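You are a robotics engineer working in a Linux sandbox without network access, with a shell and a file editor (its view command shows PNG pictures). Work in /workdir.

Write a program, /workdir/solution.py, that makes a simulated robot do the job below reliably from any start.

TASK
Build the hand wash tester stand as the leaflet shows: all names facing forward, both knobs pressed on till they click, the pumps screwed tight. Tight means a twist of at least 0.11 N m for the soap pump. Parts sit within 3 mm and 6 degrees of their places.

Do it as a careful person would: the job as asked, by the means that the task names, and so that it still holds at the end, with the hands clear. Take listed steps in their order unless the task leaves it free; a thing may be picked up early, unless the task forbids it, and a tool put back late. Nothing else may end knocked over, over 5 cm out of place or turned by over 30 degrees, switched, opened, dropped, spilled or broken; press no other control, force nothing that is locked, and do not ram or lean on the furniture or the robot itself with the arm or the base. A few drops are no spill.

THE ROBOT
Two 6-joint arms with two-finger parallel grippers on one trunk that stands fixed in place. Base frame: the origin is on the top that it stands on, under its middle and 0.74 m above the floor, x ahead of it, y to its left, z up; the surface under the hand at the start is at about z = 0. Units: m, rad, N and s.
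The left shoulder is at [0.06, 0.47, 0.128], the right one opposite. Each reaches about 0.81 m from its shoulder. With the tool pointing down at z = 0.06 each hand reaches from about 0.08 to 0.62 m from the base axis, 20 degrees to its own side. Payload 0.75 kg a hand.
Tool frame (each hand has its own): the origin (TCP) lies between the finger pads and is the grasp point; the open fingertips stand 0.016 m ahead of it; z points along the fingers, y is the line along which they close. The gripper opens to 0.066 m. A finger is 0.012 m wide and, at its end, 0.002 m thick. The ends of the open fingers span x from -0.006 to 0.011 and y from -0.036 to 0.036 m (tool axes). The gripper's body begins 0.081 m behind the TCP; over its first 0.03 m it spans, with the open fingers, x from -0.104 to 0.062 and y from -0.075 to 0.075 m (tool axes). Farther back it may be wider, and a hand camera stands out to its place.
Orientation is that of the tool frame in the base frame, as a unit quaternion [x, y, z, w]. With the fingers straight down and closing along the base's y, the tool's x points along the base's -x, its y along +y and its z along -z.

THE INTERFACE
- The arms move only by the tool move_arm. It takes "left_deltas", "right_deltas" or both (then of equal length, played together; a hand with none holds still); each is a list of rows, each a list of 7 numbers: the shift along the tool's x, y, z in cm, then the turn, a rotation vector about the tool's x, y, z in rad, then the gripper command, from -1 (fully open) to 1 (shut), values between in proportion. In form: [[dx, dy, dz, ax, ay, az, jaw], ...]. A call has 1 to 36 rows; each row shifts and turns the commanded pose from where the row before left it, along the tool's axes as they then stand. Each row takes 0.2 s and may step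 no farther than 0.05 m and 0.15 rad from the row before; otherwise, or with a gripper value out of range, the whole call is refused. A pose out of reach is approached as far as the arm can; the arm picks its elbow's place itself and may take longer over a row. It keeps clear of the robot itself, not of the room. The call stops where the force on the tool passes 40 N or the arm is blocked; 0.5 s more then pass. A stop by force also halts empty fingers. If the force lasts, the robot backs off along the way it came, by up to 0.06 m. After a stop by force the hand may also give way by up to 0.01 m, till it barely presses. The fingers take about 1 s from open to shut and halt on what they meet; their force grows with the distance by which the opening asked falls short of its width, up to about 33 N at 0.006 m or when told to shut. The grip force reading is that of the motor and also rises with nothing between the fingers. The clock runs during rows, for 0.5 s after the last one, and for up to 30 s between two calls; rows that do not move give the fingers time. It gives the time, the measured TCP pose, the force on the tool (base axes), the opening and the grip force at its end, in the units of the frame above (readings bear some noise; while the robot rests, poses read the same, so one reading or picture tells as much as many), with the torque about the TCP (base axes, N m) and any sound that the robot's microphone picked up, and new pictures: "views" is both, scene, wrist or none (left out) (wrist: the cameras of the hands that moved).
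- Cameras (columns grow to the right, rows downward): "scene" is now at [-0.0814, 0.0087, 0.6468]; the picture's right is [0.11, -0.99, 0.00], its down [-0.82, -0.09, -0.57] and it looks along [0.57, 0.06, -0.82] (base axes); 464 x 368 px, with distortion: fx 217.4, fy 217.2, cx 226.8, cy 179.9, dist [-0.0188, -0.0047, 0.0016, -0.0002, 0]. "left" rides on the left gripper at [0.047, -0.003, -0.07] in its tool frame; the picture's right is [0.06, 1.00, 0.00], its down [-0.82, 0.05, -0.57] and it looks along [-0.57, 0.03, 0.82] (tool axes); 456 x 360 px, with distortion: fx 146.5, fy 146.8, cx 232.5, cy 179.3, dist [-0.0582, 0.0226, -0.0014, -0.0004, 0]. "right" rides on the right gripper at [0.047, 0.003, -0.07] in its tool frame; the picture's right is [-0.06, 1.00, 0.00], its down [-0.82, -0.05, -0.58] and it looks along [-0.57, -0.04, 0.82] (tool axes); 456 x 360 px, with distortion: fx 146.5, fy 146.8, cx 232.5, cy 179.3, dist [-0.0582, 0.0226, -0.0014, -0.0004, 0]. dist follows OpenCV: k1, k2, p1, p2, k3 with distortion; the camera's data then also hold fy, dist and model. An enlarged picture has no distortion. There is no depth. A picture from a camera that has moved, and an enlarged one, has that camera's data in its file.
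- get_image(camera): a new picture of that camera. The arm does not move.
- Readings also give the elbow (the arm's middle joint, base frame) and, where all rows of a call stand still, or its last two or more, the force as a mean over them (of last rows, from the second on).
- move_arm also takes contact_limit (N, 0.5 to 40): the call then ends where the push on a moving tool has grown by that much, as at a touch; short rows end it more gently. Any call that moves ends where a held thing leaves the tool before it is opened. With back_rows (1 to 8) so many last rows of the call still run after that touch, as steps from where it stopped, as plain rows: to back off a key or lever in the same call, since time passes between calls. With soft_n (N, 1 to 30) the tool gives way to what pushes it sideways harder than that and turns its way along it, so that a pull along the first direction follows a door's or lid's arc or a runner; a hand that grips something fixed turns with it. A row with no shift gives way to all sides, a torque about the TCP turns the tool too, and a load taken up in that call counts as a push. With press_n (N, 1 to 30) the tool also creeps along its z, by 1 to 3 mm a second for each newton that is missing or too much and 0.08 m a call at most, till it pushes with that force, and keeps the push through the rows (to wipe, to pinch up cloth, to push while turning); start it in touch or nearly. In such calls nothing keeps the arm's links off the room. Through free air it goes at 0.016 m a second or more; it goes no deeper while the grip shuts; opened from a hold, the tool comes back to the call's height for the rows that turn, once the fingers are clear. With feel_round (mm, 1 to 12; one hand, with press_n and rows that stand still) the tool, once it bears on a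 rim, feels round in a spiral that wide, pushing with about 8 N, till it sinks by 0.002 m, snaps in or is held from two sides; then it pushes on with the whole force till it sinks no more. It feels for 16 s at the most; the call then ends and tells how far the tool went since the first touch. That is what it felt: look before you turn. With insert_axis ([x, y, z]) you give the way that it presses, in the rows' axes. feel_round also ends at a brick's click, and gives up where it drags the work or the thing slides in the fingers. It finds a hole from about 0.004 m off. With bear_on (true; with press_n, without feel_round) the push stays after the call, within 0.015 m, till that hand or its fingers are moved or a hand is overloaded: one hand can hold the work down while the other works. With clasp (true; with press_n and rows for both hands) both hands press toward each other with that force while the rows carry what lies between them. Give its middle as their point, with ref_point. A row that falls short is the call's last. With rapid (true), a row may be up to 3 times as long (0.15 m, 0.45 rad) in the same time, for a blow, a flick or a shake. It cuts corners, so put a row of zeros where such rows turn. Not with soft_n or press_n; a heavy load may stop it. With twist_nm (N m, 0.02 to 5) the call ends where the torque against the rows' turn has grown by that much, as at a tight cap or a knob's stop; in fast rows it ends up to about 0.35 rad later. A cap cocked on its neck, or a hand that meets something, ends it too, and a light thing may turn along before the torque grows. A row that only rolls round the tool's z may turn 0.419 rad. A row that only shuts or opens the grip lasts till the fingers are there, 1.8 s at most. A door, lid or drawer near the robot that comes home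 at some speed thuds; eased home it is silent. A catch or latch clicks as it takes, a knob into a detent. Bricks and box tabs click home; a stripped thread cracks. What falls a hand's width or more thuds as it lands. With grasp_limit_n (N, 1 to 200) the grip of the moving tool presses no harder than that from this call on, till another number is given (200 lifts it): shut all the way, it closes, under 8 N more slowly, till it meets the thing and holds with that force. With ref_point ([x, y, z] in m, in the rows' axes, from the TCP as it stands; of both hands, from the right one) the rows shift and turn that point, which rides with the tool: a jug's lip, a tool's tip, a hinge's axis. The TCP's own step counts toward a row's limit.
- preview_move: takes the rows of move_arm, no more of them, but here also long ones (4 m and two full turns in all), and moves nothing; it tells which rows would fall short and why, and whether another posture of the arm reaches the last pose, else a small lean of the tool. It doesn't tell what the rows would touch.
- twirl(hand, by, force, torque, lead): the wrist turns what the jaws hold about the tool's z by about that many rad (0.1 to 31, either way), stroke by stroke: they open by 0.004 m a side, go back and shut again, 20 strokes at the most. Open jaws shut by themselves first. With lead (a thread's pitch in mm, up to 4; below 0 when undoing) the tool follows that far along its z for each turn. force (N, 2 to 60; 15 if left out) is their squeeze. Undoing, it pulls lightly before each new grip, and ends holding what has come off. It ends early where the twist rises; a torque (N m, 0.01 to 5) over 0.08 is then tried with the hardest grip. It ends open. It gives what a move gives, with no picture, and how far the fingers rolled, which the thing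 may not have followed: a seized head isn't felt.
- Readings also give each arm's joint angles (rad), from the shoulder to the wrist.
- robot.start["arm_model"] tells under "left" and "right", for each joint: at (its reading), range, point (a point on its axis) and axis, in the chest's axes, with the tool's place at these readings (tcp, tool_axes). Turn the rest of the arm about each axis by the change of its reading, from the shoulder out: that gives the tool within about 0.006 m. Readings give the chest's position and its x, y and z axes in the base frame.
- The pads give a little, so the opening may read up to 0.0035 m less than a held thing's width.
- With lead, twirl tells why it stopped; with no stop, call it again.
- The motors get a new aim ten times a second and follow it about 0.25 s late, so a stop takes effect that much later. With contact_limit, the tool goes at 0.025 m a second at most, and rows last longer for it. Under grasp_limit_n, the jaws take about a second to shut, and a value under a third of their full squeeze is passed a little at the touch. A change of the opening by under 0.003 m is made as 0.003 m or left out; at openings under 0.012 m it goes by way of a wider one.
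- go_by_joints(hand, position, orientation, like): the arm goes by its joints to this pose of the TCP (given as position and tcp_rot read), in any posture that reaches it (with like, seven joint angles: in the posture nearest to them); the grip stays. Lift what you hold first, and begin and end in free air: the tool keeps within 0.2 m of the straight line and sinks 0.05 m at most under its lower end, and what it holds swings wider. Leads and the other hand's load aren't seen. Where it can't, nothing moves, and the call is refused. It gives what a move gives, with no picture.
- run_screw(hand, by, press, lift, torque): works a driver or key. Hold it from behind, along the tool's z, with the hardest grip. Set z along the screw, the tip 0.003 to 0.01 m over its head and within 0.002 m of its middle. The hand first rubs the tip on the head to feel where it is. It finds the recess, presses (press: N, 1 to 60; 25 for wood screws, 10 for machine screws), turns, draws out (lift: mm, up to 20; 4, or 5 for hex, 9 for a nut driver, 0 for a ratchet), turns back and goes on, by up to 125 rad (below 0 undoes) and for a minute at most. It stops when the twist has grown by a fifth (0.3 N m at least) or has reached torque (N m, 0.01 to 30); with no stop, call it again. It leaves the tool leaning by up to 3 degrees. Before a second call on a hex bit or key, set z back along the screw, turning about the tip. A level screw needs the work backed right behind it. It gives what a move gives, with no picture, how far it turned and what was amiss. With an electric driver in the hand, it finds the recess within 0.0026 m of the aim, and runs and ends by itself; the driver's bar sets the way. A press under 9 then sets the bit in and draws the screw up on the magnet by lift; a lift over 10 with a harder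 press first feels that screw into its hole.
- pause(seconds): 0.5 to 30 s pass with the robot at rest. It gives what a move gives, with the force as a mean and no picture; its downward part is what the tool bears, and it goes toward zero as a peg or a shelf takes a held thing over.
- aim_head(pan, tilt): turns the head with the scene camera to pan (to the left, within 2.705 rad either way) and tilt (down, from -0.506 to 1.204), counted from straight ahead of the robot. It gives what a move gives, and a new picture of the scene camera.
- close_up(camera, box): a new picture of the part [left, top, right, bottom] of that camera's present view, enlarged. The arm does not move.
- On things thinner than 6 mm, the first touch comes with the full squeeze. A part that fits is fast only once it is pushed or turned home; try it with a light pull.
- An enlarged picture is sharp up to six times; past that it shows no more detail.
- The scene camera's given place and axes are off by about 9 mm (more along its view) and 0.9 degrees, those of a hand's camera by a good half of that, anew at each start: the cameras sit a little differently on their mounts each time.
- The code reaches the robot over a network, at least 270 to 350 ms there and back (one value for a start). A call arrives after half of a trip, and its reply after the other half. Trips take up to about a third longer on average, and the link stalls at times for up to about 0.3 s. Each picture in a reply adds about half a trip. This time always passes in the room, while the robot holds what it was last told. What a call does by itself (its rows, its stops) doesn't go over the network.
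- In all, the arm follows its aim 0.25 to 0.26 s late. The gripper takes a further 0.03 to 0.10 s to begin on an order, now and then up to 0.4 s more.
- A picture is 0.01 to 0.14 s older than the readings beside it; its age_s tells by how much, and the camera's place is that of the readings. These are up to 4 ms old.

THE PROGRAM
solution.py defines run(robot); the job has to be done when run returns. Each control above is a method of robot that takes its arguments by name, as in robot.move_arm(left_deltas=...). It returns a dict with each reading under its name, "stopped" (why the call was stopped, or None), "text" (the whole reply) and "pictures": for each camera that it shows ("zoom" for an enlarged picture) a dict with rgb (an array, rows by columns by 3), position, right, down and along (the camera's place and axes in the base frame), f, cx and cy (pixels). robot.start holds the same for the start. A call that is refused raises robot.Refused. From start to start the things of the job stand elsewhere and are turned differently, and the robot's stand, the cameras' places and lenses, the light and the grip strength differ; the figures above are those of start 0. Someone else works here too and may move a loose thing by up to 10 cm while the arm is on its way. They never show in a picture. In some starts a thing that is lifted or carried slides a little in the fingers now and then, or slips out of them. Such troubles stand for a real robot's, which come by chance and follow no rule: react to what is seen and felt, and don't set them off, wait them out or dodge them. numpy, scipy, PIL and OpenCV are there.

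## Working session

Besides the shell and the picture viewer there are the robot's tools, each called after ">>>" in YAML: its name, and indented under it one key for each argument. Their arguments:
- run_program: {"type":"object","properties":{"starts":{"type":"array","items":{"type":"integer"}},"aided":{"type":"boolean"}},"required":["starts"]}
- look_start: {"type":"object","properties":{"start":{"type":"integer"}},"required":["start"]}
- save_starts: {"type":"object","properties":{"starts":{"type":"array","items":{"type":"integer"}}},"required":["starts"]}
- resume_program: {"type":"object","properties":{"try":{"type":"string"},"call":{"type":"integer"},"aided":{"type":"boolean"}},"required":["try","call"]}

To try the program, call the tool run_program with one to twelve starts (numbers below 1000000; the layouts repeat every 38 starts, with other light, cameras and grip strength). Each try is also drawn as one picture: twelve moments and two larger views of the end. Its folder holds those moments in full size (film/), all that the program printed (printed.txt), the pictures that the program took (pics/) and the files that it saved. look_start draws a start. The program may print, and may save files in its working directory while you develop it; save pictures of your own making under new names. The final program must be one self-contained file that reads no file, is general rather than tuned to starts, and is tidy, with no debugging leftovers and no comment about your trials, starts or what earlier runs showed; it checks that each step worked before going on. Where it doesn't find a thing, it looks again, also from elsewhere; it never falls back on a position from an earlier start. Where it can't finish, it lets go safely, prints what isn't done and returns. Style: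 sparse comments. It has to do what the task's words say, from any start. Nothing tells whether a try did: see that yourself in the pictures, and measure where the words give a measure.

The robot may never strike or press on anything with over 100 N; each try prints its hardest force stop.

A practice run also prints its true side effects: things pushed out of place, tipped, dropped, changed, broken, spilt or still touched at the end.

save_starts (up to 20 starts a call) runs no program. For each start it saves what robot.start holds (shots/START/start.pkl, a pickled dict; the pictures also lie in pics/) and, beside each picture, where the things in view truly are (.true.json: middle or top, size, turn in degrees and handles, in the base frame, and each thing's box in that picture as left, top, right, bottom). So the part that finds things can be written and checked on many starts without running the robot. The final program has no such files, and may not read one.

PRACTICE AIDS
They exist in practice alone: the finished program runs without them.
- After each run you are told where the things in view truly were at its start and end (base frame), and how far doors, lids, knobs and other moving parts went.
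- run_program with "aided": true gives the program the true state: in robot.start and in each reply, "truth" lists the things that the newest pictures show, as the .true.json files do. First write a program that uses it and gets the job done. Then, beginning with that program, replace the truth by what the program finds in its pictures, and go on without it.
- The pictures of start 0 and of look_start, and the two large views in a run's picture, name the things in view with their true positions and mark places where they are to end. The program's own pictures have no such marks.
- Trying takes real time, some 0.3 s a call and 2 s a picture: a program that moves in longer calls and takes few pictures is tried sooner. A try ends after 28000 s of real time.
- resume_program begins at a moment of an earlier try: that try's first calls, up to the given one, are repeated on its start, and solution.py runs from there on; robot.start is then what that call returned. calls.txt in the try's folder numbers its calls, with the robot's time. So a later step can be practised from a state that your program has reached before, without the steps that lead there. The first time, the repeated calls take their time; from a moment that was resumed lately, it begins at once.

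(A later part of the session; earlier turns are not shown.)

```bash
cd /workdir && cat src/30_arm.py src/35_things.py
```

```text
# ---------------------------------------------------------------- arms

UPPER, FORE, HAND = np.array([0.06, 0, 0.3]), 0.3, 0.1998
JOINT_LOW = np.array([-2.0, -1.2, 0.4, -2.9, 0.25, -2.97])
JOINT_HIGH = np.array([2.0, 1.17, 2.85, 2.9, 2.12, 2.97])
FRICTION = np.array([6.3, 11, 8.5, 2, 2.5, 6.5]) * 1e-3
YIELD = np.array([4.5, 4, 4, 10, 9, 15]) * 1e-3
OPEN = 0.066
PADS = 0.003 * X


def beads(a, b, r0, r1, n):
    return np.column_stack([np.linspace(a, b, n), np.linspace(r0, r1, n)]) * MM


FINGER_BALLS = np.vstack([beads((x0, 1, 15), (x1, 4.5, 3), 1.5, 4, 4) for x0, x1 in ((0, -2), (8, 8))]
                         + [beads((x0, 6.5, -4), (x1, 17, -52), 5.5, 15, 6) for x0, x1 in ((-3, -15), (8, 16))])
HAND_BALLS = np.vstack([beads((x, -58, -94), (x, 58, -94), 17, 17, 8) for x in (-12, 12)]
                       + [beads((-19, y, -86), (19, y, -86), 8, 8, 3) for y in (-69, 69)]
                       + [beads((55, 0, -85), (40, 0, -88), 20, 16, 2), beads((0, 0, -120), (0, 0, -200), 40, 48, 3),
                          beads((-50, 0, -128), (-105, 0, -122), 30, 38, 3)])
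UPPER_BALLS = np.vstack([beads((0, 0, 150), (0, 0, 300), 24, 24, 4), beads((60, 0, 300), (60, 0, 300), 55, 55, 1)])
FORE_BALLS = beads((0, 0, 60), (0, 0, 250), 38, 42, 4)


def place_balls(M, balls):
    centres = carry(M, balls[:, :3])
    return np.concatenate([centres, np.broadcast_to(balls[:, 3:], centres.shape[:-1] + (1,))], -1)


def hand_balls(opening):
    finger = FINGER_BALLS + [0, opening / 2, 0, 0]
    return np.vstack([finger, finger * [1, -1, 1, 1], HAND_BALLS])


class Link:
    """The connection to the robot: its latest readings, and how many clicks it has heard that no pop has undone."""

    def __init__(self, robot):
        self.robot, self.state, self.clicks = robot, robot.start, 0

    def call(self, name, **arguments):
        try:
            reply = getattr(self.robot, name)(**arguments)
        except self.robot.Refused as refusal:
            raise Failed(f"{name} was refused: {refusal}")
        if "left_position" in reply:
            self.state = reply
        sounds = " ".join(line for line in reply["text"].splitlines() if "heard" in line)
        self.clicks += ("snap" in sounds or "click" in sounds) - ("pop" in sounds)
        return reply


class Camera:
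    def __init__(self, link, name):
        self.link, self.name = link, name
        self.wide = View(link.robot.start["pictures"][name])
        self.error = np.eye(4)

    def eye(self):
        return self.wide.given @ self.error

    def locate(self, view):
        view.pose = view.given @ self.error
        return view

    def shoot(self, points=None, margin=8):
        """A picture, enlarged so that it just holds the given points."""
        if points is None:
            return self.locate(View(self.link.call("get_image", camera=self.name)["pictures"][self.name]))
        size = self.wide.size
        local = carry(inv(self.eye()), points)
        uv = np.clip(local[:, :2] / np.maximum(local[:, 2:], 0.005) * self.wide.focal + self.wide.centre, 0, size)
        low, high = uv.min(0) - margin, uv.max(0) + margin
        half = size * np.clip(max((high - low) / size), 1 / 6, 0.98) / 2
        middle = np.clip((low + high) / 2, half, size - half)
        box = np.round([*(middle - half), *(middle + half)]).astype(int).tolist()
        return self.locate(View(self.link.call("close_up", camera=self.name, box=box)["pictures"]["zoom"]))


class Arm(Camera):
    """One arm and its camera. Joint angles and poses are the true ones, as far as calibration knows them."""

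    def __init__(self, link, name):
        super().__init__(link, name)
        self.side = 1 if name == "left" else -1
        self.shoulder = np.array([0.06, 0.47 * self.side, 0.128])
        self.zero = np.zeros(6)
        self.mount = self.nominal_mount = inv(self.read_pose()) @ self.wide.given
        self.aim = None
        self.jaw = OPEN
        self.bias = np.zeros(6)
        self.held = self.grasp = self.origin = None

    def reading(self, key):
        return self.link.state[f"{self.name}_{key}"]

    def read_pose(self):
        return frame(Rotation.from_quat(self.reading("tcp_rot")).as_matrix(), self.reading("position"))

    @property
    def q(self):
        return self.solve(self.read_pose()) + self.zero

    @property
    def pose(self):
        return self.tool(self.q)

    @property
    def opening(self):
        return self.reading("grip_width")

    def links(self, q):
        q = np.moveaxis(q, -1, 0)
        upper = shift(self.shoulder) @ spin(Z, q[0]) @ spin(Y, q[1])
        fore = upper @ shift(UPPER) @ spin(Y, q[2])
        return upper, fore, fore @ shift(FORE * Z) @ spin(Z, q[3]) @ spin(Y, q[4]) @ spin(Z, q[5]) @ shift(HAND * Z)

    def tool(self, q):
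        return self.links(q)[2]

    def solve(self, M):
        wrist = M[..., :3, 3] - HAND * M[..., :3, 2] - self.shoulder
        a, crank, d = norm(UPPER), np.arctan2(UPPER[0], UPPER[2]), norm(wrist, axis=-1)
        lean = between(wrist, Z) - np.arccos(np.clip((a * a + d * d - FORE ** 2) / (2 * a * d), -1, 1))
        bend = np.pi - np.arccos(np.clip((a * a + FORE ** 2 - d * d) / (2 * a * FORE), -1, 1))
        N = spin(Y, -lean - bend) @ spin(Z, -heading(wrist)) @ M
        return np.stack([heading(wrist), lean - crank, bend + crank, np.arctan2(N[..., 1, 2], N[..., 0, 2]),
                         np.arccos(np.clip(N[..., 2, 2], -1, 1)), np.arctan2(N[..., 2, 1], -N[..., 2, 0])], -1)

    @staticmethod
    def leeway(q):
        return np.minimum(q - JOINT_LOW, JOINT_HIGH - q).min(-1)

    def balls(self, q, opening):
        upper, fore, tool = self.links(q)
        return np.concatenate([place_balls(tool, hand_balls(opening)), place_balls(upper, UPPER_BALLS),
                               place_balls(fore, FORE_BALLS)], -2)

    def sag(self, q):
        """How far the weight of the arm turns the shoulder and the elbow past their commands."""
        upper, fore, tool = self.links(q)
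        masses = [(0.8, carry(upper, [0.02, 0, 0.2])), (0.73, carry(fore, 0.185 * Z)), (0.66, carry(tool, -0.1 * Z))]
        sag = np.zeros(6)
        for joint, link in ((1, upper), (2, fore)):
            moment = sum(np.cross(at - link[:3, 3], -9.81 * mass * Z) for mass, at in masses[joint - 1:])
            sag[joint] = 0.003 * moment @ link[:3, 1]
        return sag

    def eye(self):
        return self.pose @ self.mount

    def locate(self, view):
        view.q = self.solve(view.given @ inv(self.nominal_mount)) + self.zero
        view.tool = self.tool(view.q)
        view.pose = view.tool @ self.mount
        view.fingers = [(solid, inv(self.mount) @ shift(side * self.opening / 2 * Y))
                        for side, finger in FINGERS.items() for solid in finger.solids]
        return view

    def take_over(self):
        """Commands the present pose anew, so that the commanded pose is known."""
        self.aim = self.tool(self.q - self.zero - self.sag(self.q))
        self.link.call("go_by_joints", hand=self.name, position=self.aim[:3, 3].tolist(),
                       orientation=Rotation.from_matrix(self.aim[:3, :3]).as_quat().tolist(),
                       like=self.reading("joint angles"))

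    def send(self, aims, **options):
        """Plays commanded poses. A stop is a failure, unless the hand is pressing."""
        rows, last = [], self.aim
        for aim in aims:
            step = inv(last) @ aim
            n = int(max(norm(step[:3, 3]) / 0.049, norm(rotvec(step[:3, :3])) / 0.149)) + 1
            for i in range(n):
                part = rotvec(step[:3, :3]) / n
                move = turn(-i * part) @ step[:3, 3] / n
                last = last @ frame(turn(part), move)
                rows.append(([*np.round([*move * 100, *part], 7).tolist(), float(1 - 2 * self.jaw / OPEN)], last))
        for first in range(0, len(rows), 36):
            chunk = rows[first:first + 36]
            reply = self.link.call("move_arm", **{f"{self.name}_deltas": [row for row, _ in chunk]}, **options)
            self.aim = chunk[-1][1]
            if reply["stopped"]:
                self.aim = self.read_pose()
                if "press_n" not in options:
                    raise Failed(reply["stopped"])
                break
        return reply

    def command(self, q):
        return q - self.zero - self.sag(q) + self.bias

    def follow(self, path, dwell=1, **options):
        """Moves through joint angles, leading each joint by its sag and its friction."""
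        last, aims, way = self.q, [], np.zeros(6)
        for q in path:
            way = np.clip(way + (q - last) / 0.002, -1, 1)
            aims.append(self.tool(self.command(q) + way * FRICTION))
            last = q
        return self.send(aims + aims[-1:] * dwell + [self.tool(self.command(last))], **options)

    def straight(self, start, goal, step):
        """Joint angles along a straight way of the tool."""
        twist = offset(start, goal, start[:3, 3])
        n = int(max(norm(twist[:3]) / step, norm(twist[3:]) / 0.1)) + 1
        path = self.solve(nudge(start, np.outer(np.arange(1, n + 1) / n, twist), start[:3, 3]))
        jump = np.abs(np.diff(np.vstack([self.solve(start), path]), axis=0)).max()
        if self.leeway(path).min() < min(self.leeway(self.solve(start)), 0) - 0.06 or jump > 1:
            raise Failed(f"the {self.name} hand can't go straight there")
        return path

    def glide(self, *goals, step=0.012, start=None, **options):
        stops = [self.pose if start is None else start, *goals]
        return self.follow(np.vstack([self.straight(a, b, step) for a, b in zip(stops, goals)]), **options)

    def learn(self, goal):
        """Takes up what the last free move missed its goal by, unless the robot cut that move short."""
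        if "out of reach" not in self.link.state["text"]:
            self.bias = np.clip(self.bias + 0.8 * (self.solve(goal) - self.q), -0.02, 0.02)

    def press(self, force, angles=(0, 0, 0), axis=Z, **options):
        """Pushes straight down while the tool turns through the angles, then lets the push go."""
        reply = self.send(self.aim @ spin(axis, angles), press_n=force, insert_axis=(-self.pose[2, :3]).tolist(), **options)
        self.take_over()
        return reply

    def lean(self, force):
        """Brings the force on the resting tool to this vector, by leading each joint as far as it will yield."""
        jacobian = (self.tool(self.q + 1e-4 * np.eye(6))[:, :3, 3] - self.pose[:3, 3]) / 1e-4
        lead = YIELD * (jacobian @ (self.reading("contact_force") - force))
        self.send(self.tool(self.solve(self.aim) + np.outer([0.25, 0.5, 0.75, 1], lead)))

    def grip(self, opening, **options):
        self.jaw = np.clip(opening, 0, OPEN)
        return self.send([self.aim] * 3, **options)


# ---------------------------------------------------------------- the things of the job

class Kind:
    """A sort of thing. Sizes are in mm.

    grain: size of the features that it is found by; sides: how often it repeats in a turn (0: round);
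    tilts: the angles that it can rest at; faces: the turns that change nothing but the place of its name;
    name_zone: half width, y, lower and upper end of the name.
    """

    def __init__(self, name, shape, tone, grain, sides, tilts=(0,), faces=(np.eye(4),), name_zone=None):
        self.name, self.shape, self.tone, self.grain, self.sides = name, shape, tone, grain, sides
        self.faces, self.name_zone = np.array(faces), name_zone
        self.middle = (shape.corners.min(0) + shape.corners.max(0)) / 2
        self.radius = norm(shape.corners - self.middle, axis=1).max()
        self.rests = [self.resting(spin(X, tilt * DEG)) for tilt in tilts]

    def resting(self, attitude):
        lowest = carry(attitude, self.shape.corners)[:, 2].min()
        return shift(-np.append(carry(attitude, self.middle)[:2], lowest)) @ attitude

    @cached_property
    def tumbles(self):
        """Attitudes that it may end in after a fall."""
        if self.radius > 0.1:
            return [self.resting(spin(Y, a * DEG) @ spin(X, b * DEG)) for a in (0, 7, 14) for b in (-30, 0, 30)]
        turns = circle(8)[:8 // self.sides] if self.sides else [0]
        return [self.resting(spin(X, k * np.pi / 8) @ spin(Z, a)) for k in range(9) for a in (turns if k % 8 else [0])]

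    def reach(self, pose):
        """Its radius as seen from above."""
        return norm((self.shape.corners - self.middle) @ pose[:2, :3].T, axis=1).max()

    def handled(self, holds, depth, standoff, entry, hover, balls):
        """It sinks `entry` into its place, from `hover` above, and is held `depth` ahead of the TCP.

        holds: for each height its diameter, or its widths along x and y. Only the first serves to put it in place.
        """
        self.depth, self.standoff, self.entry, self.hover = np.array([depth, standoff, entry, hover]) * MM
        self.holds, self.balls = np.outer(list(holds), Z) * MM, balls
        self.widths, grasps = np.array([np.resize(width, 3) * MM for width in holds.values()]), []
        for hold, width in zip(self.holds, holds.values()):
            around = circle(4 if np.ndim(width) else 24)
            lean, side, ahead = map(np.ravel, np.meshgrid(circle(36), around, (depth, depth + 3.5)))
            grasps.append(shift((3.5 * X + np.outer(ahead, Z)) * MM) @ spin(Y, np.pi + lean) @ spin(Z, side) @ shift(-hold))
        self.grasps = np.concatenate(grasps)
        return self

    def pinched(self, width, ahead):
        """Adds grasps that close along z, on the rim of the first hold."""
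        self.widths[0, 2] = width * MM
        rim = [shift((3.5 * X + ahead * Z) * MM) @ spin(X, way * np.pi / 2) @ spin(Z, circle(24)) for way in (-1, 1)]
        self.grasps = np.concatenate([self.grasps, np.concatenate(rim) @ shift(-self.holds[0])])
        return self

    def hold(self, grasps):
        """Which of the holds lies between the pads."""
        return norm(carry(grasps, self.holds) - self.depth * Z, axis=-1).argmin(-1)

    def width(self, grasps):
        return self.widths[self.hold(grasps), np.abs(grasps[..., 1, :3]).argmax(-1)]


def cage(half_x, half_y, z0, z1, r, n):
    return np.vstack([beads((x, y, z0), (x, y, z1), r, r, n) for x in (-half_x, half_x) for y in {-half_y, half_y}])


BASE = Kind("base", base_shape(), "wood", 6, 1)
HOLDER = Kind("pump holder", holder_shape(), "wood", 6, 4)
LEAFLET = Kind("leaflet", leaflet_shape(), "white", 15, 1)
BAR_REST = Kind("bar rest", rest_shape(), "wood", 4, 2)
BAR = Kind("bar", bar_shape(), "metal", 4, 2, faces=spin(Z, circle(2))).handled(
    {3.5: (300, 40)}, 10, 55, 17, 40, np.vstack([beads((-144, y, 3.5), (144, y, 3.5), 8, 8, 20) for y in (-13, 13)]))
BAR.rests.insert(0, shift(REST_TOP * MM * Z))
BOTTLE = Kind("bottle", bottle_shape(), None, 5, 4, (0, 90), spin(Z, circle(4)), (13, -21, 38, 62)).handled(
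    {56: (42, 42), 84: 22}, 5, 75, 20, 45,
    np.vstack([cage(12, 12, 11, 60, 13, 5), beads((0, 0, 83), (0, 0, 83), 14, 14, 1)]))
TILE = Kind("tile", tile_shape(), None, 3, 2, (0, 90),
            [flip @ half for flip in (np.eye(4), shift(0.03 * Z) @ spin(Y, np.pi)) for half in spin(Z, circle(2))],
            (11, -6, 18.5, 23.5)).handled(
    {24: (44, 12), 6: (44, 12)}, 9, 50, 12, 35, np.vstack([cage(x, 0, 6, 24, 8, 3) for x in (5, 16)]))
KNOB = Kind("knob", knob_shape(), "black", 3, 0, (0, 90)).handled(
    {10: 20}, 10, 50, 12, 35, beads((0, 0, 9), (0, 0, 9), 13, 13, 1))
PUMP = Kind("pump", pump_shape(), "white", 3, 0, (100, 86), spin(Z, circle(4))).handled(
    {8.5: 30, -32: 4, -54: 4}, 8, 60, 5, 85,
    np.vstack([beads((0, 0, -63), (0, 0, -8), 4, 7, 8), beads((0, 0, 8), (0, 0, 33), 17, 26, 2)])).pinched(17, 23.5)
PARTS = (BOTTLE, TILE, BAR, KNOB, PUMP)


class Thing:
    def __init__(self, kind, colour=None, seat=None):
        self.kind, self.tone, self.name = kind, colour or kind.tone, f"{colour} {kind.name}" if colour else kind.name
        self.seat = seat
        self.pose = self.nozzle = self.lost_at = None
        self.rest = kind.rests[0]
        self.crooked = self.tumbled = self.placed = self.done = self.sought = False
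        self.failures = self.detours = self.aimings = self.tightenings = self.wound = self.quality = 0
        self.evidence = np.zeros(len(kind.faces))

    @property
    def shape(self):
        return self.kind.shape if self.nozzle is None else pump_shape(self.nozzle)

    @property
    def middle(self):
        return carry(self.pose, self.kind.middle)

    @property
    def corners(self):
        return carry(self.pose, self.shape.corners)

    @property
    def front_known(self):
        return not self.kind.name_zone or np.diff(np.sort(self.evidence))[-1] >= 1

    @property
    def dropped(self):
        return self.lost_at is not None and self.kind in PARTS

    @property
    def oddness(self):
        """How much better it has to fit in this attitude than in a usual one."""
        return 0.15 * (self.tumbled + (self.kind is KNOB) * (1 - self.pose[2, 2]))

    def adopt(self, trial):
        self.pose, self.rest, self.nozzle = trial.pose, trial.rest, None
        self.crooked, self.tumbled = trial.crooked, trial.tumbled
        self.evidence = -10.0 * ((self.pose @ self.kind.faces)[:, 2, 2] < -0.5) * (not self.dropped)

    def lose(self, where):
        self.pose, self.placed, self.done, self.lost_at = None, False, False, where * [1, 1, 0]

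    def settled(self):
        """Its pose, put back exactly on what it rests on."""
        if self.crooked or self.placed:
            return self.pose
        turned = frame(levelled(self.pose @ inv(self.rest))[:3, :3]) @ self.rest
        return shift((self.middle - carry(turned, self.kind.middle)) * [1, 1, 0]) @ turned


def seat(x, y, z):
    return shift(np.array([x, y, z]) * MM)


def make_things():
    return ([Thing(kind) for kind in (BASE, LEAFLET, HOLDER, BAR_REST)] + [Thing(BAR, seat=seat(0, ROW_Y, BAR_Z))]
            + [Thing(BOTTLE, colour, seat(x, ROW_Y, POCKET_FLOOR)) for colour, x in zip(COLOURS, POCKET_X)]
            + [Thing(TILE, colour, seat(x, SLOT_Y, SLOT_FLOOR)) for colour, x in zip(COLOURS, POCKET_X)]
            + [Thing(KNOB) for _ in POST_X] + [Thing(PUMP) for _ in POCKET_X])
```

```bash
cd /workdir && cat src/60_search.py
```

```text
# ---------------------------------------------------------------- finding things

def table_grid(step):
    axes = [np.linspace(low, high, 2 * int((high - low) / step) + 3)[1::2] for low, high in TABLE.T]
    return np.array([(x, y, 0) for x in axes[0] for y in axes[1]])


def sweep(view, thing, rest, centre, radius):
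    """For each turn of a thing that rests near `centre`, its best few (score, pose) by its outline."""
    kind, eye = thing.kind, view.pose[:3, 3]
    cell, level = kind.grain / 2 * MM, carry(rest, kind.middle)[2]

    def flat(points):
        xy = eye + (points - eye) * (level - eye[2]) / np.minimum(points[:, 2:] - eye[2], -0.05) - centre
        return (xy[:, 0] + 1j * xy[:, 1]) / cell

    def channels(z, polar=1.0, plain=1.0):
        doubled = z * z / (np.abs(z) + 1e-9)
        return np.stack([polar * z.real, polar * z.imag, plain * doubled.real, plain * doubled.imag], -1).astype(np.float32)

    sides = kind.sides if abs(rest[2, 2]) > 0.9 else 1
    yaws = circle(int(2 * np.pi * kind.reach(rest) / cell / 4 / sides) + 1) / sides if sides else np.zeros(1)
    outlines = []
    for pose in shift(centre) @ spin(Z, yaws) @ rest:
        index, points, out, outline = kind.shape.seen_from(carry(inv(pose), eye))
        at, ahead, outside = (flat(carry(pose, (points + MM * d)[outline])) for d in (0, kind.shape.along[index], out))
        normal = 1j * (ahead - at) / (np.abs(ahead - at) + 1e-9)
        outlines.append((pose, at, normal * np.sign((normal.conj() * (outside - at)).real)))
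    half, slack = int(max(np.abs(at).max() for _, at, _ in outlines)) + 2, int(radius / cell) + 1
    x, y = np.mgrid[-half - slack:half + slack + 1, -half - slack:half + slack + 1] * cell
    uv = view.project(centre + np.stack([x, y, 0 * x + level], -1))
    image = sample(view.tone(thing.tone), uv)
    fall = -ndimage.gaussian_filter(image, 1.3, (1, 0)) - 1j * ndimage.gaussian_filter(image, 1.3, (0, 1))
    plain = (1 + REVERSED.get(thing.tone, -1)) / 2
    field = channels(fall / (np.abs(fall) + 0.06 - 0.04 * plain) * view.inside(uv), 1 - plain, plain)
    found = []
    for pose, at, normal in outlines:
        template = np.zeros((2 * half + 1, 2 * half + 1, 4), np.float32)
        np.add.at(template, (np.rint(at.real).astype(int) + half, np.rint(at.imag).astype(int) + half), channels(normal))
        scores = cv2.matchTemplate(field, template, cv2.TM_CCORR)
        for _ in range(1 if kind.sides else 2 if sides else 6):
            _, score, _, (j, i) = cv2.minMaxLoc(scores)
            found.append((score / len(at), shift(cell * np.array([i - slack, j - slack, 0])) @ pose))
            cv2.circle(scores, (j, i), 10, -np.inf, -1)
    return found


def places_for(room, thing):
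    """Where to search for a thing: (rest, centre, radius, bonus)."""
    kind, holder, places = thing.kind, room.all(HOLDER)[0], []
    for k, rest in enumerate(kind.rests + (kind.tumbles if thing.dropped else [])):
        usual = k < len(kind.rests)
        radius = np.clip(kind.grain * MM * 0.8 / np.ptp(carry(rest, kind.shape.points)[:, 2]), 0.03, 0.1)
        places += [(rest, centre, radius, 0.08 * (k == 0) if usual else -0.04) for centre in table_grid(2 * radius)
                   if usual or thing.tone in COLOURS or norm(centre - thing.lost_at) < 0.1 + radius]
    if thing.dropped and kind is not PUMP:
        seats = [other.seat for other in room.all(kind)] if kind.sides else free_seats(room, thing)[::24]
        places += [(shift(pose[2, 3] * Z), levelled(room.base.pose @ pose)[:3, 3], 0.003, 0.3) for pose in seats]
    if kind is PUMP and holder.pose is not None:
        places += [(shift(HOLDER_TOP * MM * Z), carry(levelled(holder.pose), (x, y, 0)), 0.025, 0.3)
                   for x, y in itertools.product((-0.052, 0, 0.052), repeat=2)]
    return places


def candidates(room, views, thing):
    """Where the thing might be, the likeliest first: (score, pose, rest, view)."""
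    key, known = (thing.kind, thing.tone, str(thing.lost_at)), views[0].maps
    if key not in known:
        found, spread = [], np.random.default_rng(0).uniform(-1.1, 1.1, (1, 1500, 3)) * [1, 1, 0]
        for rest, centre, radius, bonus in places_for(room, thing):
            patch = centre + carry(rest, thing.kind.middle) + spread * radius
            left = np.ones(patch.shape[:2], bool)
            for view in sorted(views, key=lambda view: -view.inside(view.project(patch), 10).sum()):
                uv = view.project(patch)
                likely = left & view.inside(uv) & ((sample(view.tone(thing.tone), uv) > 0.5) | (thing.tone in REVERSED))
                likely[likely] = ~explained(room, thing, patch[likely], view.pose[:3, 3])
                left &= ~view.inside(uv, 10)
                if likely.sum() > 2 and between(centre - view.pose[:3, 3], -Z) < 1.05:
                    found += [(score + bonus, pose, rest, view)
                              for score, pose in sweep(view, thing, rest, centre, radius) if score + bonus / 3 > 0.19]
        known[key] = sorted(found, key=lambda option: -option[0])
    return known[key]


def explained(room, thing, points, eye):
    """Which points are in line with a known thing of the same colour."""
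    alike = room.screens(thing, *(other for other in room.things if other.tone != thing.tone or other.kind not in PARTS))
    return hidden(points + 0.2 * unit(points - eye), eye, alike)


def surfaced(room, thing, pose, eye):
    """The pose brought toward the eye till it is free of all known things."""
    poses = shift(np.outer(np.arange(0, 0.13, 0.003), unit(eye - carry(pose, thing.kind.middle)))) @ pose
    gaps = clearance(place_balls(poses, thing.kind.balls * [1, 1, 1, 0.45]), room.screens(thing), 0.002, floor=False)
    return poses[np.argmax(gaps > 0)]


def lumps(kind, pose):
    """Points well inside a thing."""
    return carry(pose, np.vstack([(s.centre + s.corners[::len(s.corners) // 8]) / 2 for s in kind.shape.solids]))


def sight_of(room, thing, view, slack):
    """Fits a resting thing that may be `slack` mm off. The sight's `quality` tells how well it fits."""
    kind, pose = thing.kind, thing.settled()
    pivot = carry(pose, kind.holds[0] if kind is PUMP else kind.middle)  # a pump rocks on its collar
    turning = slack * MM / kind.reach(pose) / DEG * bool(kind.sides or abs(pose[2, 2]) < 0.9)
    tipping = 6 if thing.crooked or kind is PUMP else 0.4
    if thing.tumbled:
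        ray = unit(view.pose[:3, 3] - pivot)
        axes = turn(unit(np.cross(Z, ray)) * between(Z, ray))
        guess = Guess(pose, [slack + 1, slack + 1, 7] + [min(0.4 / kind.radius, 13)] * 3, pivot, axes)
    else:
        guess = Guess(pose, (slack, slack, 2.5 if thing.crooked else 1.1, tipping, tipping, turning), pivot)
    sight = Sight(view, thing.shape, thing.tone, guess, screens=room.screens(thing, *room.all(BAR_REST)))
    sight.seek(guess, kind.grain, 800)
    sight = fit_from_many(sight, 16 if thing.crooked or thing.tone in REVERSED else 5)
    sight.quality = sight.share * min(sight.cover / 0.5, sight.count / 20, 1)
    inner = lumps(kind, np.eye(4))
    inner = inner[sight.shows(inner)]
    if thing.tone not in REVERSED:
        sight.quality *= min(sample(sight.tone, sight.pixels(inner)[None]).mean() / 0.4, 1) if len(inner) else 0
    return sight


def read_name(thing, sight):
    """Adds to the evidence on which face bears the name: print is rough, a blank face is smooth."""
    half, y, low, high = thing.kind.name_zone
    z, x = np.mgrid[low:high:0.5, -half:half:0.5]
    for k, face in enumerate(thing.kind.faces):
        points = carry(face, np.stack([x, 0 * x + y, z], -1) * MM)
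        pose, uv = sight.thing.pose @ face, sight.pixels(points)
        facing = -unit(sight.camera.pose[:3, 3] - carry(sight.thing.pose, points.mean((0, 1)))) @ pose[:3, 1]
        sharpness = abs(np.linalg.det([uv[0, 2] - uv[0, 0], uv[2, 0] - uv[0, 0]])) / norm(uv[2, 0] - uv[0, 0])
        if facing > 0.25 and sharpness > 0.6 and sight.shows(points[::3, ::3].reshape(-1, 3)).all():
            shade = sample(sight.view.rgb.mean(2), uv)
            strokes = ndimage.gaussian_filter(shade, (2.5, 1)) - ndimage.gaussian_filter(shade, (2.5, 3.5))
            rough = np.percentile(np.abs(strokes), 80) / shade.mean() + 1e-6
            lower, upper = cv2.resize(sample(sight.tone, uv), (2, 2), interpolation=cv2.INTER_AREA).max(1)
            if thing.kind is BOTTLE and (lower > 0.45 or upper > 0.85):
                rough = 1e-6  # a label would cover the colour, all but the rings printed on its upper half
            note("  face", k, facing, sharpness, rough)
            thing.evidence[k] += np.clip(2 * np.log(rough / 0.034), -1, 1.5) * min(2.5 * facing * sharpness, 2)


def find_nozzle(thing, sight):
    scores = {}
    for angle in circle(72):
        trial = Sight(sight.view, pump_shape(angle), "white", sight.thing, sight.camera, sight.screens)
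        if carry(sight.thing.pose, trial.shape.solids[-1].corners)[:, 2].min() > -0.004 and trial.choose():
            trial.match(1.2)
            close = np.clip(1.5 - np.abs(trial.misses(trial.uv)) / np.maximum(1.2 * trial.scale, 1.5), 0, 1)
            scores[angle] = np.sum(np.where(trial.outline, trial.weight * close - 0.45, 2.3 * trial.weight * close - 0.3))
            scores[angle] += 2 * (angle == thing.nozzle)
    thing.nozzle = max(scores, key=scores.get, default=None)


def pump_pose(pump, sight):
    """Only its nozzle tells how a pump is rolled, and one in the holder can't be sunk into it."""
    pose = sight.thing.pose @ spin(Z, -rotvec((inv(pump.pose) @ sight.thing.pose)[:3, :3])[2])
    sight.thing = Guess(pose)
    find_nozzle(pump, sight)
    in_holder = np.isclose(pump.rest[2, 3], HOLDER_TOP * MM)
    return shift(in_holder * max(HOLDER_TOP * MM - pose[2, 3], 0) * Z) @ pose


def measure(room, thing, view, slack):
    """Updates a thing from a view, if it is about where it was."""
    sight = sight_of(room, thing, view, slack)
    note("measure", thing.name, sight.quality, sight.cover, offset(thing.pose, sight.thing.pose, thing.middle) / U6, show=[sight])
    if sight.quality < {"white": 0.5, "black": 0.7}.get(thing.tone, 0.4 if thing.placed else 0.55):
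        return False
    thing.pose = pump_pose(thing, sight) if thing.kind is PUMP else sight.thing.pose
    thing.quality = sight.quality
    if thing.kind.name_zone:
        read_name(thing, sight)
    return True


def trials(room, thing, views):
    """Copies of the thing at its likeliest places, a few for each sort of attitude: (score, copy, view)."""
    kind, others, sorts = thing.kind, room.screens(thing, *room.all(BAR_REST)), {}
    supports = [other for other in room.things if other.kind is BAR_REST or thing.dropped and other.kind is not LEAFLET]
    solids = [(solid, np.eye(4)) for solid in FIXTURES] + room.screens(thing, *supports)
    for score, pose, rest, view in candidates(room, views, thing):
        trial, eye, inner = copy(thing), view.pose[:3, 3], lumps(kind, pose)
        trial.pose, trial.rest, trial.nozzle = pose, rest, None
        trial.tumbled = any(rest is tumble for tumble in kind.tumbles)
        tried = sorts.setdefault((trial.tumbled, round(rest[2, 2])), [])
        if (len(tried) >= 6 or any(norm(inner[:, None] - t, axis=2).min(1).max() < 0.26 * kind.reach(pose) for t in tried)
                or any(solid.gap(carry(inv(at), inner[:8])).min() < 0 for solid, at in solids)
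                or explained(room, thing, inner, eye).mean() > 0.5):
            continue
        if thing.dropped and trial.corners[:, 2].min() < 0.005:
            trial.pose = surfaced(room, thing, pose, eye)
            trial.tumbled |= (trial.pose - pose)[2, 3] > 0.005
        trial.crooked = trial.tumbled or kind is PUMP and rest[2, 2] > 0.9
        if hidden(lumps(kind, trial.pose), eye, others).mean() < 0.7:
            tried.append(inner)
            yield score, trial, view


def spot(room, thing, camera, views):
    """Finds a thing in views from where the camera now is, and confirms it in a close-up. Returns the rival fits."""
    fits = []
    for score, trial, view in trials(room, thing, views):
        sight = sight_of(room, trial, view, thing.kind.grain)
        trial.pose = sight.thing.pose
        fits.append((sight.quality + score * (0.3 if thing.dropped else 1) - trial.oddness, trial, sight))
    fits = [(trial, sight) for _, trial, sight in sorted(fits, key=lambda f: -f[0]) if sight.quality > 0.45 + trial.oddness]
    note("spot", thing.name, [(round(float(s.quality), 2), int(t.tumbled)) for t, s in fits[:3]])
    for trial, _ in fits[:2]:
        thing.adopt(trial)
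        if measure(room, thing, camera.shoot(thing.corners), 2):
            return [(rival, sight) for rival, sight in fits if norm(rival.middle - thing.middle) < 0.05][:12]
    thing.pose = None
    return []


def decide(room, thing, rivals, view):
    """One view leaves the pose of a fallen thing in doubt: takes the fit that also holds in a second one."""
    thing.pose = None
    for trial, first in rivals:
        second = sight_of(room, trial, view, 5)
        first.thing, first.camera = second.thing, Guess(first.view.pose, (3, 3, 3, 0, 0, 0))
        first.camera.u[:3] = (carry(second.thing.pose, thing.kind.middle) - trial.middle) / 0.003
        fit([first, second])
        trial.pose, trial.quality = second.thing.pose, first.share * second.share * min(second.count / 20, 1) - trial.oddness
    thing.adopt(max((trial for trial, _ in rivals), key=lambda trial: trial.quality))
    note("decided", thing.name, thing.tumbled, sorted(round(float(t.quality), 2) for t, _ in rivals)[-4:], thing.middle / MM, thing.pose[2, :3])
    thing.tumbled = False


def spot_all(room, things, camera, views):
    """What is found but fits poorly, or may have fallen, has to stand a second look, from elsewhere."""
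    for thing, rivals in [(thing, spot(room, thing, camera, views)) for thing in things]:
        fallen = rivals and (thing.dropped or thing.oddness > 0.1)
        if fallen or rivals and thing.quality < 0.7:
            def worth(eyes):
                clear = np.mean([~hidden(p, eyes, room.screens(thing)) for p in lumps(thing.kind, thing.pose)[::3]], 0)
                return clear + np.minimum(between(eyes - thing.middle, views[0].pose[:3, 3] - thing.middle), 0.6)

            with suppress(Failed):
                look_closely(room, thing, worth, thing.failures, rivals if fallen else ())


def survey(room, things):
    """Looks for things all over the table with the scene camera."""
    room.park()
    xs, ys = ((0.02, 0.3), (0.28, 0.68)), ((-0.48, -0.14), (-0.17, 0.17), (0.14, 0.52))
    views = [room.head.shoot(np.array(list(itertools.product(x, y, (0, 0.05)))), 0) for x in xs for y in ys]
    spot_all(room, things, room.head, views)


def best_viewpoint(room, target, distances, worth, seed=0):
    """The arm and the free pose from which its camera sees the target, by the worth of the camera's place."""
    poses, options = viewpoints(target, distances, 1500, seed=seed), []
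    for arm in room.arms:
        q, eyes = arm.solve(poses), (poses @ arm.mount)[:, :3, 3]
        merit = np.where((arm.leeway(q) > 0.05) & (poses[:, 2, 3] > 0.1), worth(eyes), -9)
        merit -= 0.04 * np.abs(q - arm.q).max(1) + 0.2 * np.maximum(np.abs(q[:, 3]) - 1.2, 0)
        best = np.argsort(-merit)[:400]
        best = best[(merit[best] > -5) & (room.transit_gap(arm, q[best]) > 0.03)]
        options += [(merit[k], arm, poses[k]) for k in best[:1]]
    if not options:
        raise Failed("no hand can get a view of that place")
    return max(options, key=lambda option: option[0])[1:]


def visit(room, arm, pose):
    room.park(room.other(arm))
    room.travel(arm, pose)


def look_closely(room, thing, worth, attempt, rivals=()):
    """Measures a thing with a hand's camera; each further attempt favours another side."""
    side = np.random.default_rng(attempt).normal(0, 0.2 * bool(attempt), 3)

    def merit(eyes):
        return worth(eyes) + unit(eyes - thing.middle) @ side - norm(eyes - thing.middle, axis=1)

    arm, pose = best_viewpoint(room, thing.middle, (0.17, 0.4), merit, attempt)
    visit(room, arm, pose)
    view = arm.shoot(thing.corners, 20 if rivals else 8)
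    if rivals:
        decide(room, thing, rivals, view)
    if not measure(room, thing, view, 4) and not thing.placed:
        raise Lost(thing)


def explore(room, things, looks):
    """Searches with the hands' cameras, first where a thing was lost and where the scene camera can't see."""
    points, rng = table_grid(0.02) + 0.01 * Z, np.random.default_rng(looks)
    need = 0.03 + hidden(points, room.head.eye()[:3, 3], room.screens())
    need *= clearance(np.append(points, 0 * points[:, :1], 1)[:, None], room.obstacles(), floor=False) > 0.008
    need += sum(2 * np.exp(-(norm(points - thing.lost_at, axis=1) / 0.09) ** 2)
                for thing in things if thing.pose is None and thing.lost_at is not None)
    need *= np.min([norm(points - arm.shoulder, axis=1) for arm in room.arms], 0) < 0.68
    close = norm(points[:, None] - points, axis=2) < 0.09
    for look in range(looks):
        missing = [thing for thing in things if thing.pose is None]
        if not missing:
            return
        zone = close[np.argmax(close @ need)]
        target, toward = np.average(points[zone], 0, need[zone] + 1e-9), unit(Z + rng.normal(0, 0.2, 3))
        try:
            arm, pose = best_viewpoint(room, target, (0.25, 0.33), lambda eyes: unit(eyes - target) @ toward, look)
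            visit(room, arm, pose)
            view = arm.shoot(points[zone], 25)
            spot_all(room, missing, arm, [view])
            need[view.inside(view.project(points), 20) & ~hidden(points, view.pose[:3, 3], room.screens())] *= 0.1
        except Failed as failure:
            print(failure)
        need[zone] *= 0.4


def read_faces(room, thing):
    """Looks at the faces that may bear the name."""
    for look in range(3):
        if thing.front_known:
            break
        faces = (thing.pose @ thing.kind.faces)[thing.evidence > thing.evidence.max() - 1]
        half, y, low, _ = np.array(thing.kind.name_zone) * MM

        def worth(eyes):
            clear = [~np.any([hidden(carry(face, [1.3 * x, y, low]), eyes, room.screens(thing)) for x in (-half, half)], 0)
                     * np.clip(-4 * unit(eyes - carry(face, [0, y, low])) @ face[:3, 1] - 1.2, 0, 1) for face in faces]
            return np.minimum(np.sum(clear, 0), len(faces) - 1)

        look_closely(room, thing, worth, look + 3 * thing.failures)


def turn_to_front(thing):
    """Once the name is found, its face becomes the first. Returns that turn of the thing's frame."""
    if not (thing.kind.name_zone and thing.front_known):
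        return np.eye(4)
    face = thing.kind.faces[np.argmax(thing.evidence)]
    thing.rest, thing.evidence = thing.rest @ face, 1.5 * (np.arange(len(thing.evidence)) == 0)
    return face


def find_leaflet(room):
    guess = Guess(shift(0.52 * X), (15, 50, 0, 0, 0, 3))
    sight = Sight(room.head.shoot(), LEAFLET.shape, "white", guess)
    sight.reversed = -1
    sight.seek(guess, LEAFLET.grain, 3000)
    fit([sight], (8, 5))
    note("leaflet", sight.share, guess.pose[:3, 3] * 1000, show=[sight])
    room.all(LEAFLET)[0].pose = guess.pose


def fit_stand(room, view, pose, slack=2.5, screens=()):
    """Fits the base with all that is on it: its pose, and how many edge samples were found and expected."""
    room.put_base(levelled(pose))
    guess = Guess(room.base.pose, (slack, slack, 1.2, 0.4, 0.4, slack / 3), room.base.middle)
    camera = Guess(view.pose, (0, 0, 0 if room.ready else 25, 0, 0, 0), axes=view.pose[:3, :3])
    sights = [Sight(view, Shape(thing.shape.step).join(thing.shape, inv(guess.pose) @ thing.pose), thing.tone, guess,
                    camera, room.screens(thing) + list(screens))
              for thing in room.things if thing is room.base or thing.placed and thing.kind.sides]
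    if slack > 3:
        sights[0].seek(guess, slack, 800)
    fit(sights, (4, 2.5, 1.5, 1) if room.ready else (8, 6, 4, 2.5, 1.5, 1))
    found, expected = sum(s.count for s in sights), sum(s.outline.sum() for s in sights)
    note("base", found / max(expected, 1), found, offset(pose, guess.pose, view.pose[:3, 3] * [1, 1, 0]) / U6, np.sqrt(np.diag(guess.covariance)) / U6, show=sights)
    room.put_base(pose)
    return guess.pose, found, expected


def see_base(room, view, screens=(), slack=2.5):
    """Updates the base's pose, if the view shows enough of it. False if it isn't there."""
    pose, found, expected = fit_stand(room, view, room.base.pose, slack, screens)
    if found > max(0.55 * expected, 40):
        room.put_base(pose)
    return found > 0.55 * (expected - 50)


def spot_base(room, camera):
    view, tried, fits = camera.shoot(), [], []
    for _, pose, _, _ in candidates(room, [view], room.base):
        corners = carry(pose, BASE.shape.corners)
        if len(tried) < 8 and all(np.abs(corners - other).max() > 0.025 for other in tried):
            tried.append(corners)
            fits.append(fit_stand(room, view, pose, 6))
    for pose, _, _ in sorted(fits, key=lambda f: -f[1] / (f[2] + 20))[:2]:
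        pose, found, expected = fit_stand(room, camera.shoot(carry(pose, BASE.shape.corners)), pose)
        if found > max(0.55 * (expected - 50), 40):
            return levelled(pose)
    return None


def find_base(room):
    """Looks for the base with the scene camera, then with those of the free hands."""
    room.put_base(None)
    room.put_base(spot_base(room, room.head))
    for arm in room.arms:
        if room.base.pose is None and not arm.held:
            visit(room, arm, shift((0.22, 0.1 * arm.side, 0.27)) @ spin(Y, np.pi))
            room.put_base(spot_base(room, arm))
            room.park(arm)
    if room.base.pose is None:
        room.base.failures += 1
        raise Failed("the base is nowhere to be seen")


def check_base(room):
    room.park()
    view = room.head.shoot()
    if room.base.pose is None or not see_base(room, view, slack=5):
        find_base(room)
    return view


def count_pumps(room):
    """A neck that shows its colour bears no pump; any other does."""
    for bottle in room.all(BOTTLE):
        rim = carry(bottle.pose, (NECK_TOP * Z + 8 * spin(Z, circle(12))[:, :3, 0]) * MM)
        bare = sample(room.picture.tone(bottle.tone), room.picture.project(rim)[None]).mean() > 0.06
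        booked = [pump for pump in room.all(PUMP) if pump.placed and norm((pump.seat - bottle.seat)[:2, 3]) < 0.01]
        missing = sorted((pump for pump in room.all(PUMP) if pump.pose is None), key=lambda pump: pump.sought)
        for pump in (booked if bare else [] if booked else missing[:1]):
            pump.seat = shift((*bottle.seat[:2, 3], THREAD_TOP * MM))
            pump.pose, pump.placed, pump.crooked, pump.wound = room.base.pose @ pump.seat, True, True, 0
            if bare:
                pump.lose(pump.middle)
            note("neck", bottle.name, bare)


def refresh(room, wanted):
    """Checks that the loose things are where they were, and looks for the ones that aren't."""
    before, room.picture = room.picture, check_base(room)
    if wanted.kind is PUMP:
        count_pumps(room)
    loose = [thing for thing in room.things if not thing.placed and thing.kind not in (BASE, LEAFLET, BAR_REST)]
    for thing in loose if before else ():
        if thing.pose is None or hidden(thing.corners, room.head.eye()[:3, 3], room.screens(thing)).mean() > 0.6:
            continue
        uv = room.picture.project(thing.corners)
        patch = np.stack(np.meshgrid(*np.linspace(uv.min(0) - 2, uv.max(0) + 2, 30).T), -1)
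        alike = np.corrcoef([sample(view.rgb, patch).ravel() for view in (before, room.picture)])[0, 1]
        if not alike > 0.9 and not measure(room, thing, room.head.shoot(thing.corners), 5):
            thing.lose(thing.middle)
    missing = [thing for thing in loose if thing.pose is None]
    if any(not thing.sought or thing is wanted for thing in missing):
        survey(room, missing)
        room.unseen = []
        explore(room, missing, 4 + 4 * wanted.failures * (wanted.pose is None))
    for thing in loose:
        thing.sought = thing.pose is None
    bar, rest = room.all(BAR) + room.all(BAR_REST)
    if rest.pose is None and bar.pose is not None:
        rest.pose = levelled(bar.pose)
```

```bash
cd /workdir && cat src/40_room.py; cat exp/e18.py; cat tools/cp.py; cat tools/mk.sh
```

```text
# ---------------------------------------------------------------- keeping clear

WALL_Y, WALL_X, CRUISE = 0.572, 0.745, 0.12
FIXTURES = [  # the robot's own foot, trunk, head and shoulders, and the space beside the work area
    Shape(9).drum(52, 0, 45).solids[0],
    block((-0.03, -0.03, 0), (0.03, 0.03, 0.8)),
    block((-0.16, -0.07, 0.55), (0.03, 0.07, 0.8)),
    *[Shape(9).drum(118, 0, 80, at=(60, y)).solids[0] for y in (-470, 470)],
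    block((0.17, -1.0, 0), (0.52, -0.462, 0.05)),
    block((0.5, -1.0, 0), (0.75, -0.6, 0.3)),
]
UNSEEN = [block((0, -0.45, 0), (0.7, 0.5, 0.11)),  # kept out of till the table has been surveyed
          Solid([(x, y, z) for y in (-0.3, 0.33) for x, z in ((0.49, 0), (0.64, 0.28), (0.75, 0.28), (0.75, 0))])]
TABLE = np.array([(0.02, -0.47), (0.68, 0.52)])


def clearance(balls, obstacles, cap=0.05, floor=True):
    """The least gap, for each set of balls, to the table, the walls and the obstacles."""
    centres, radii = balls[..., :3], balls[..., 3]
    gaps = np.minimum(WALL_Y - centres[..., 1], WALL_X - centres[..., 0])
    gaps = np.minimum((np.minimum(gaps, centres[..., 2] + 0.003) if floor else gaps) - radii, cap)
    for solid, pose in obstacles:
        corners = carry(pose, solid.corners)
        low, high = corners.min(0), corners.max(0)
        near = centres[..., 2] < high[2] + radii + cap
        for axis in (0, 1):
            near &= np.abs(centres[..., axis] - (low[axis] + high[axis]) / 2) < (high[axis] - low[axis]) / 2 + radii + cap
        if near.any():
            gaps[near] = np.minimum(gaps[near], solid.gap(carry(inv(pose), centres[near])) - radii[near])
    return gaps.min(-1)


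def ramp(arm, a, b, pace=1.0):
    """Evenly spaced joint angles from a to b, one for each row of a move."""
    probe = arm.tool(np.linspace(a, b, 9))
    length = norm(np.diff(probe[:, :3, 3], axis=0), axis=1).max() * 8
    angle = norm(rotvec((inv(probe[:-1]) @ probe[1:])[:, :3, :3]), axis=1).max() * 8
    n = int(max(length / 0.04, angle / 0.135, np.abs(b - a).max() / 0.18) / pace) + 1
    return np.linspace(a, b, n + 1)[1:]


class Room:
    """The robot, the things on its table, and free ways between them."""

    def __init__(self, robot):
        self.link = Link(robot)
        self.head = Camera(self.link, "scene")
        self.arms = [Arm(self.link, "left"), Arm(self.link, "right")]
        self.things, self.unseen = make_things(), UNSEEN
        self.base, self.picture, self.ready = self.things[0], None, False

    def all(self, kind):
        return [thing for thing in self.things if thing.kind is kind]

    def other(self, arm):
        return self.arms[arm is self.arms[0]]

    @property
    def bearer(self):
        return next((arm for arm in self.arms if arm.held), None)

    def put_base(self, pose):
        self.base.pose = pose
        for thing in self.things:
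            if thing.placed:
                thing.pose = None if pose is None else pose @ thing.seat

    def screens(self, *ignored):
        return [(solid, thing.pose) for thing in self.things if thing.pose is not None and thing not in ignored
                for solid in thing.shape.solids]

    def obstacles(self, *ignored):
        return [(solid, np.eye(4)) for solid in FIXTURES + self.unseen] + self.screens(*ignored)

    @staticmethod
    def moving_balls(arm, path):
        balls = arm.balls(path, max(arm.opening, arm.jaw))
        if arm.held:
            balls = np.concatenate([balls, place_balls(arm.tool(path) @ arm.grasp, arm.held.kind.balls)], -2)
        return balls

    def transit_gap(self, arm, path):
        balls, other = self.moving_balls(arm, path), self.other(arm)
        theirs = other.balls(other.q, other.opening)[::2]
        apart = norm(balls[:, ::2, None, :3] - theirs[:, :3], axis=-1) - balls[:, ::2, None, 3] - theirs[:, 3]
        return np.minimum(clearance(balls, self.obstacles(arm.held)), apart.min((1, 2)) - 0.02)

    def route(self, arm, goal, margin):
        start = arm.q
        ends = np.minimum(self.transit_gap(arm, np.array([start, goal])) - 0.003, margin)

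        def free(a, b):
            path = ramp(arm, a, b, 0.35)
            along = [np.abs(path - end).max(1) for end in (start, goal)]
            needed = np.minimum(np.minimum(ends[0] + 0.04 * along[0], ends[1] + 0.04 * along[1]), margin)
            return np.all(self.transit_gap(arm, path) >= needed) and tilt(path) < tilt(np.array([start, goal])) + 0.45

        def load_axis(q):
            return (arm.tool(q) @ arm.grasp)[..., :3, 2] if arm.held and arm.held.kind is BOTTLE else Z

        def tilt(path):
            return between(load_axis(path), Z).max()

        def righted(q):
            tool = arm.tool(q)
            return arm.solve(frame(turn(np.cross(load_axis(q), Z)) @ tool[:3, :3], tool[:3, 3]))

        def raised(q):
            lifts = [shift(h * Z + back * unit(arm.shoulder - arm.tool(q)[:3, 3]) * [1, 1, 0])
                     for h, back in ((0.04, 0), (0.08, 0.01), (0.13, 0.04), (0.18, 0.08))]
            ups = arm.solve(np.array(lifts) @ arm.tool(q))
            return [up for up in ups if arm.leeway(up) > 0 and np.abs(up - q).max() < 1.5 and free(q, up)]

        def detour(q):
            height = self.moving_balls(arm, q)[:, 2].min()
            return height + 3 * far * max(CRUISE - height, 0)

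        far = norm((arm.tool(start) - arm.tool(goal))[:2, 3]) > 0.06
        firsts, lasts = [start] + raised(start), [goal] + raised(goal)
        for first, last in sorted(itertools.product(firsts, lasts), key=lambda pair: sum(map(detour, pair))):
            if free(first, last):
                return [first, last, goal]
        rng = np.random.default_rng(0)
        for width in np.linspace(0.1, 0.8, 250):
            first, last = firsts[rng.integers(len(firsts))], lasts[rng.integers(len(lasts))]
            via = righted(first + (last - first) * rng.uniform(0, 1, 6) + rng.normal(0, width, 6) * [0.5, 0.5, 0.7, 1, 1, 1])
            if arm.leeway(via) > 0 and free(first, via) and free(via, last):
                return [first, via, last, goal]
        raise Failed(f"no free way for the {arm.name} arm")

    def travel(self, arm, pose, margin=0.02):
        stops = [arm.q] + self.route(arm, arm.solve(pose), margin)
        path = np.vstack([ramp(arm, a, b) for a, b in zip(stops, stops[1:]) if (a != b).any()] + stops[-1:])[:-1]
        if len(path) > 2:
            path = np.vstack([path[:-1], path[-1] + np.outer([0.4, 0.1, 0], path[-2] - path[-1])])
        arm.follow(path)

    def park(self, *arms):
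        for arm in arms or self.arms:
            attitudes = spin(Z, circle(12)) @ frame(arm.origin[:3, :3]) if arm.held else spin(Y, [np.pi])
            q = arm.solve(shift((0.36, 0.43 * arm.side, 0.29)) @ attitudes)
            ease = np.minimum(np.minimum(arm.leeway(q), 10 * self.transit_gap(arm, q)), 0.3)
            goal = q[np.argmax(ease - 0.03 * np.abs(q - arm.q).max(1))]
            if np.abs(arm.q - goal).max() > 0.15:
                self.travel(arm, arm.tool(goal))


# bench: resume a failed try after its drop.  mk.sh e18 <calibration run> <cp>
CASES = {'503': ('green tile', (0.22, 0.05, 0), ['pink tile', 'yellow tile']), '513': ('bar', (0.40, 0.07, 0), [c + ' tile' for c in COLOURS])}
def run(robot):
    room = restore(robot, RUN, CALL)
    name, where, tiles = CASES[RUN[-3:]]
    for t in room.things:
        if t.kind is BOTTLE or t.name in tiles: t.placed = t.done = True
    room.put_base(room.base.pose)
    for arm in room.arms: arm.take_over()
    P = next(t for t in room.things if t.name == name)
    P.lose(np.array(where))
    for k in range(ROUNDS):
        try:
            work_on(room, P)
            if P.done: break
        except Failed as f:
            note('FAILED', str(f), None if P.pose is None else (P.middle / MM, P.pose[:3, :3].ravel()), P.crooked, P.evidence); print(f); P.failures += 1; recover(room)
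    checkpoint(room)
ROUNDS = 6
# offline: room from a checkpoint, views from pics
exec(open('/workdir/tools/dev.py').read())
import os,json; os.makedirs('/tmp/w',exist_ok=True); os.chdir('/tmp/w'); exec(open('/workdir/exp/debug.py').read())
class Dummy:
    start=pickle.load(open('/workdir/shots/4/start.pkl','rb')); Refused=KeyError
    def pause(**k): return Dummy.start
def room_at(run,call): return restore(Dummy,run,call)
def pic(run,name):
    f='/workdir/runs/%s/pics/%s'%(run,name); d=json.load(open(f+'.json')); d['rgb']=cv2.imread(f+'.png')[...,::-1]; return View(d)
def logged(run,n,shape):
    d=pickle.load(open('/workdir/runs/%s/fits/%03d.pkl'%(run,n),'rb')); v=View(dict(d['raw'],rgb=cv2.imdecode(d['raw']['rgb'],1))); v.pose=d['pose']; v.tool=d['tool']; v.fingers=[(Solid(c),p) for c,p in d['fingers']]
    g=Guess(np.eye(4)); g.__dict__.update(d['guess']); s=Sight(v,shape,d['tone'],g,screens=[(Solid(c),p) for c,p in d['screens']]); s.truth=d['truth']; s.a=d['a']; return s
def spot_case(run,name,cp):
    d=pickle.load(open('/workdir/runs/%s/spot_%s.pkl'%(run,name),'rb')); room=room_at(run,int(min(glob.glob('/workdir/runs/%s/cp_*'%run)).split('cp_')[1][:-4]))
    room.things=[t for t in make_things() if t.name in [x['name'] for x in d['things']]]; room.base=room.things[0]
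    for t,x in zip(room.things,d['things']): t.__dict__.update(x); t.rest=next((r for r in t.kind.rests if np.allclose(r,t.rest)),t.rest)
    vs=[]
    for x in d['views']:
        v=View(dict(x['raw'],rgb=cv2.imdecode(x['raw']['rgb'],1))); v.pose=x['pose']; v.fingers=[(Solid(c),p) for c,p in x['fingers']]; vs.append(v)
    return room,room.things[d['i']],vs
#!/bin/sh
# mk.sh eN [run call]
cd /workdir; (cat src/*.py exp/debug.py; echo "RUN,CALL='$2',${3:-0}"; cat exp/$1.py) > solution.py; python -m py_compile solution.py
```

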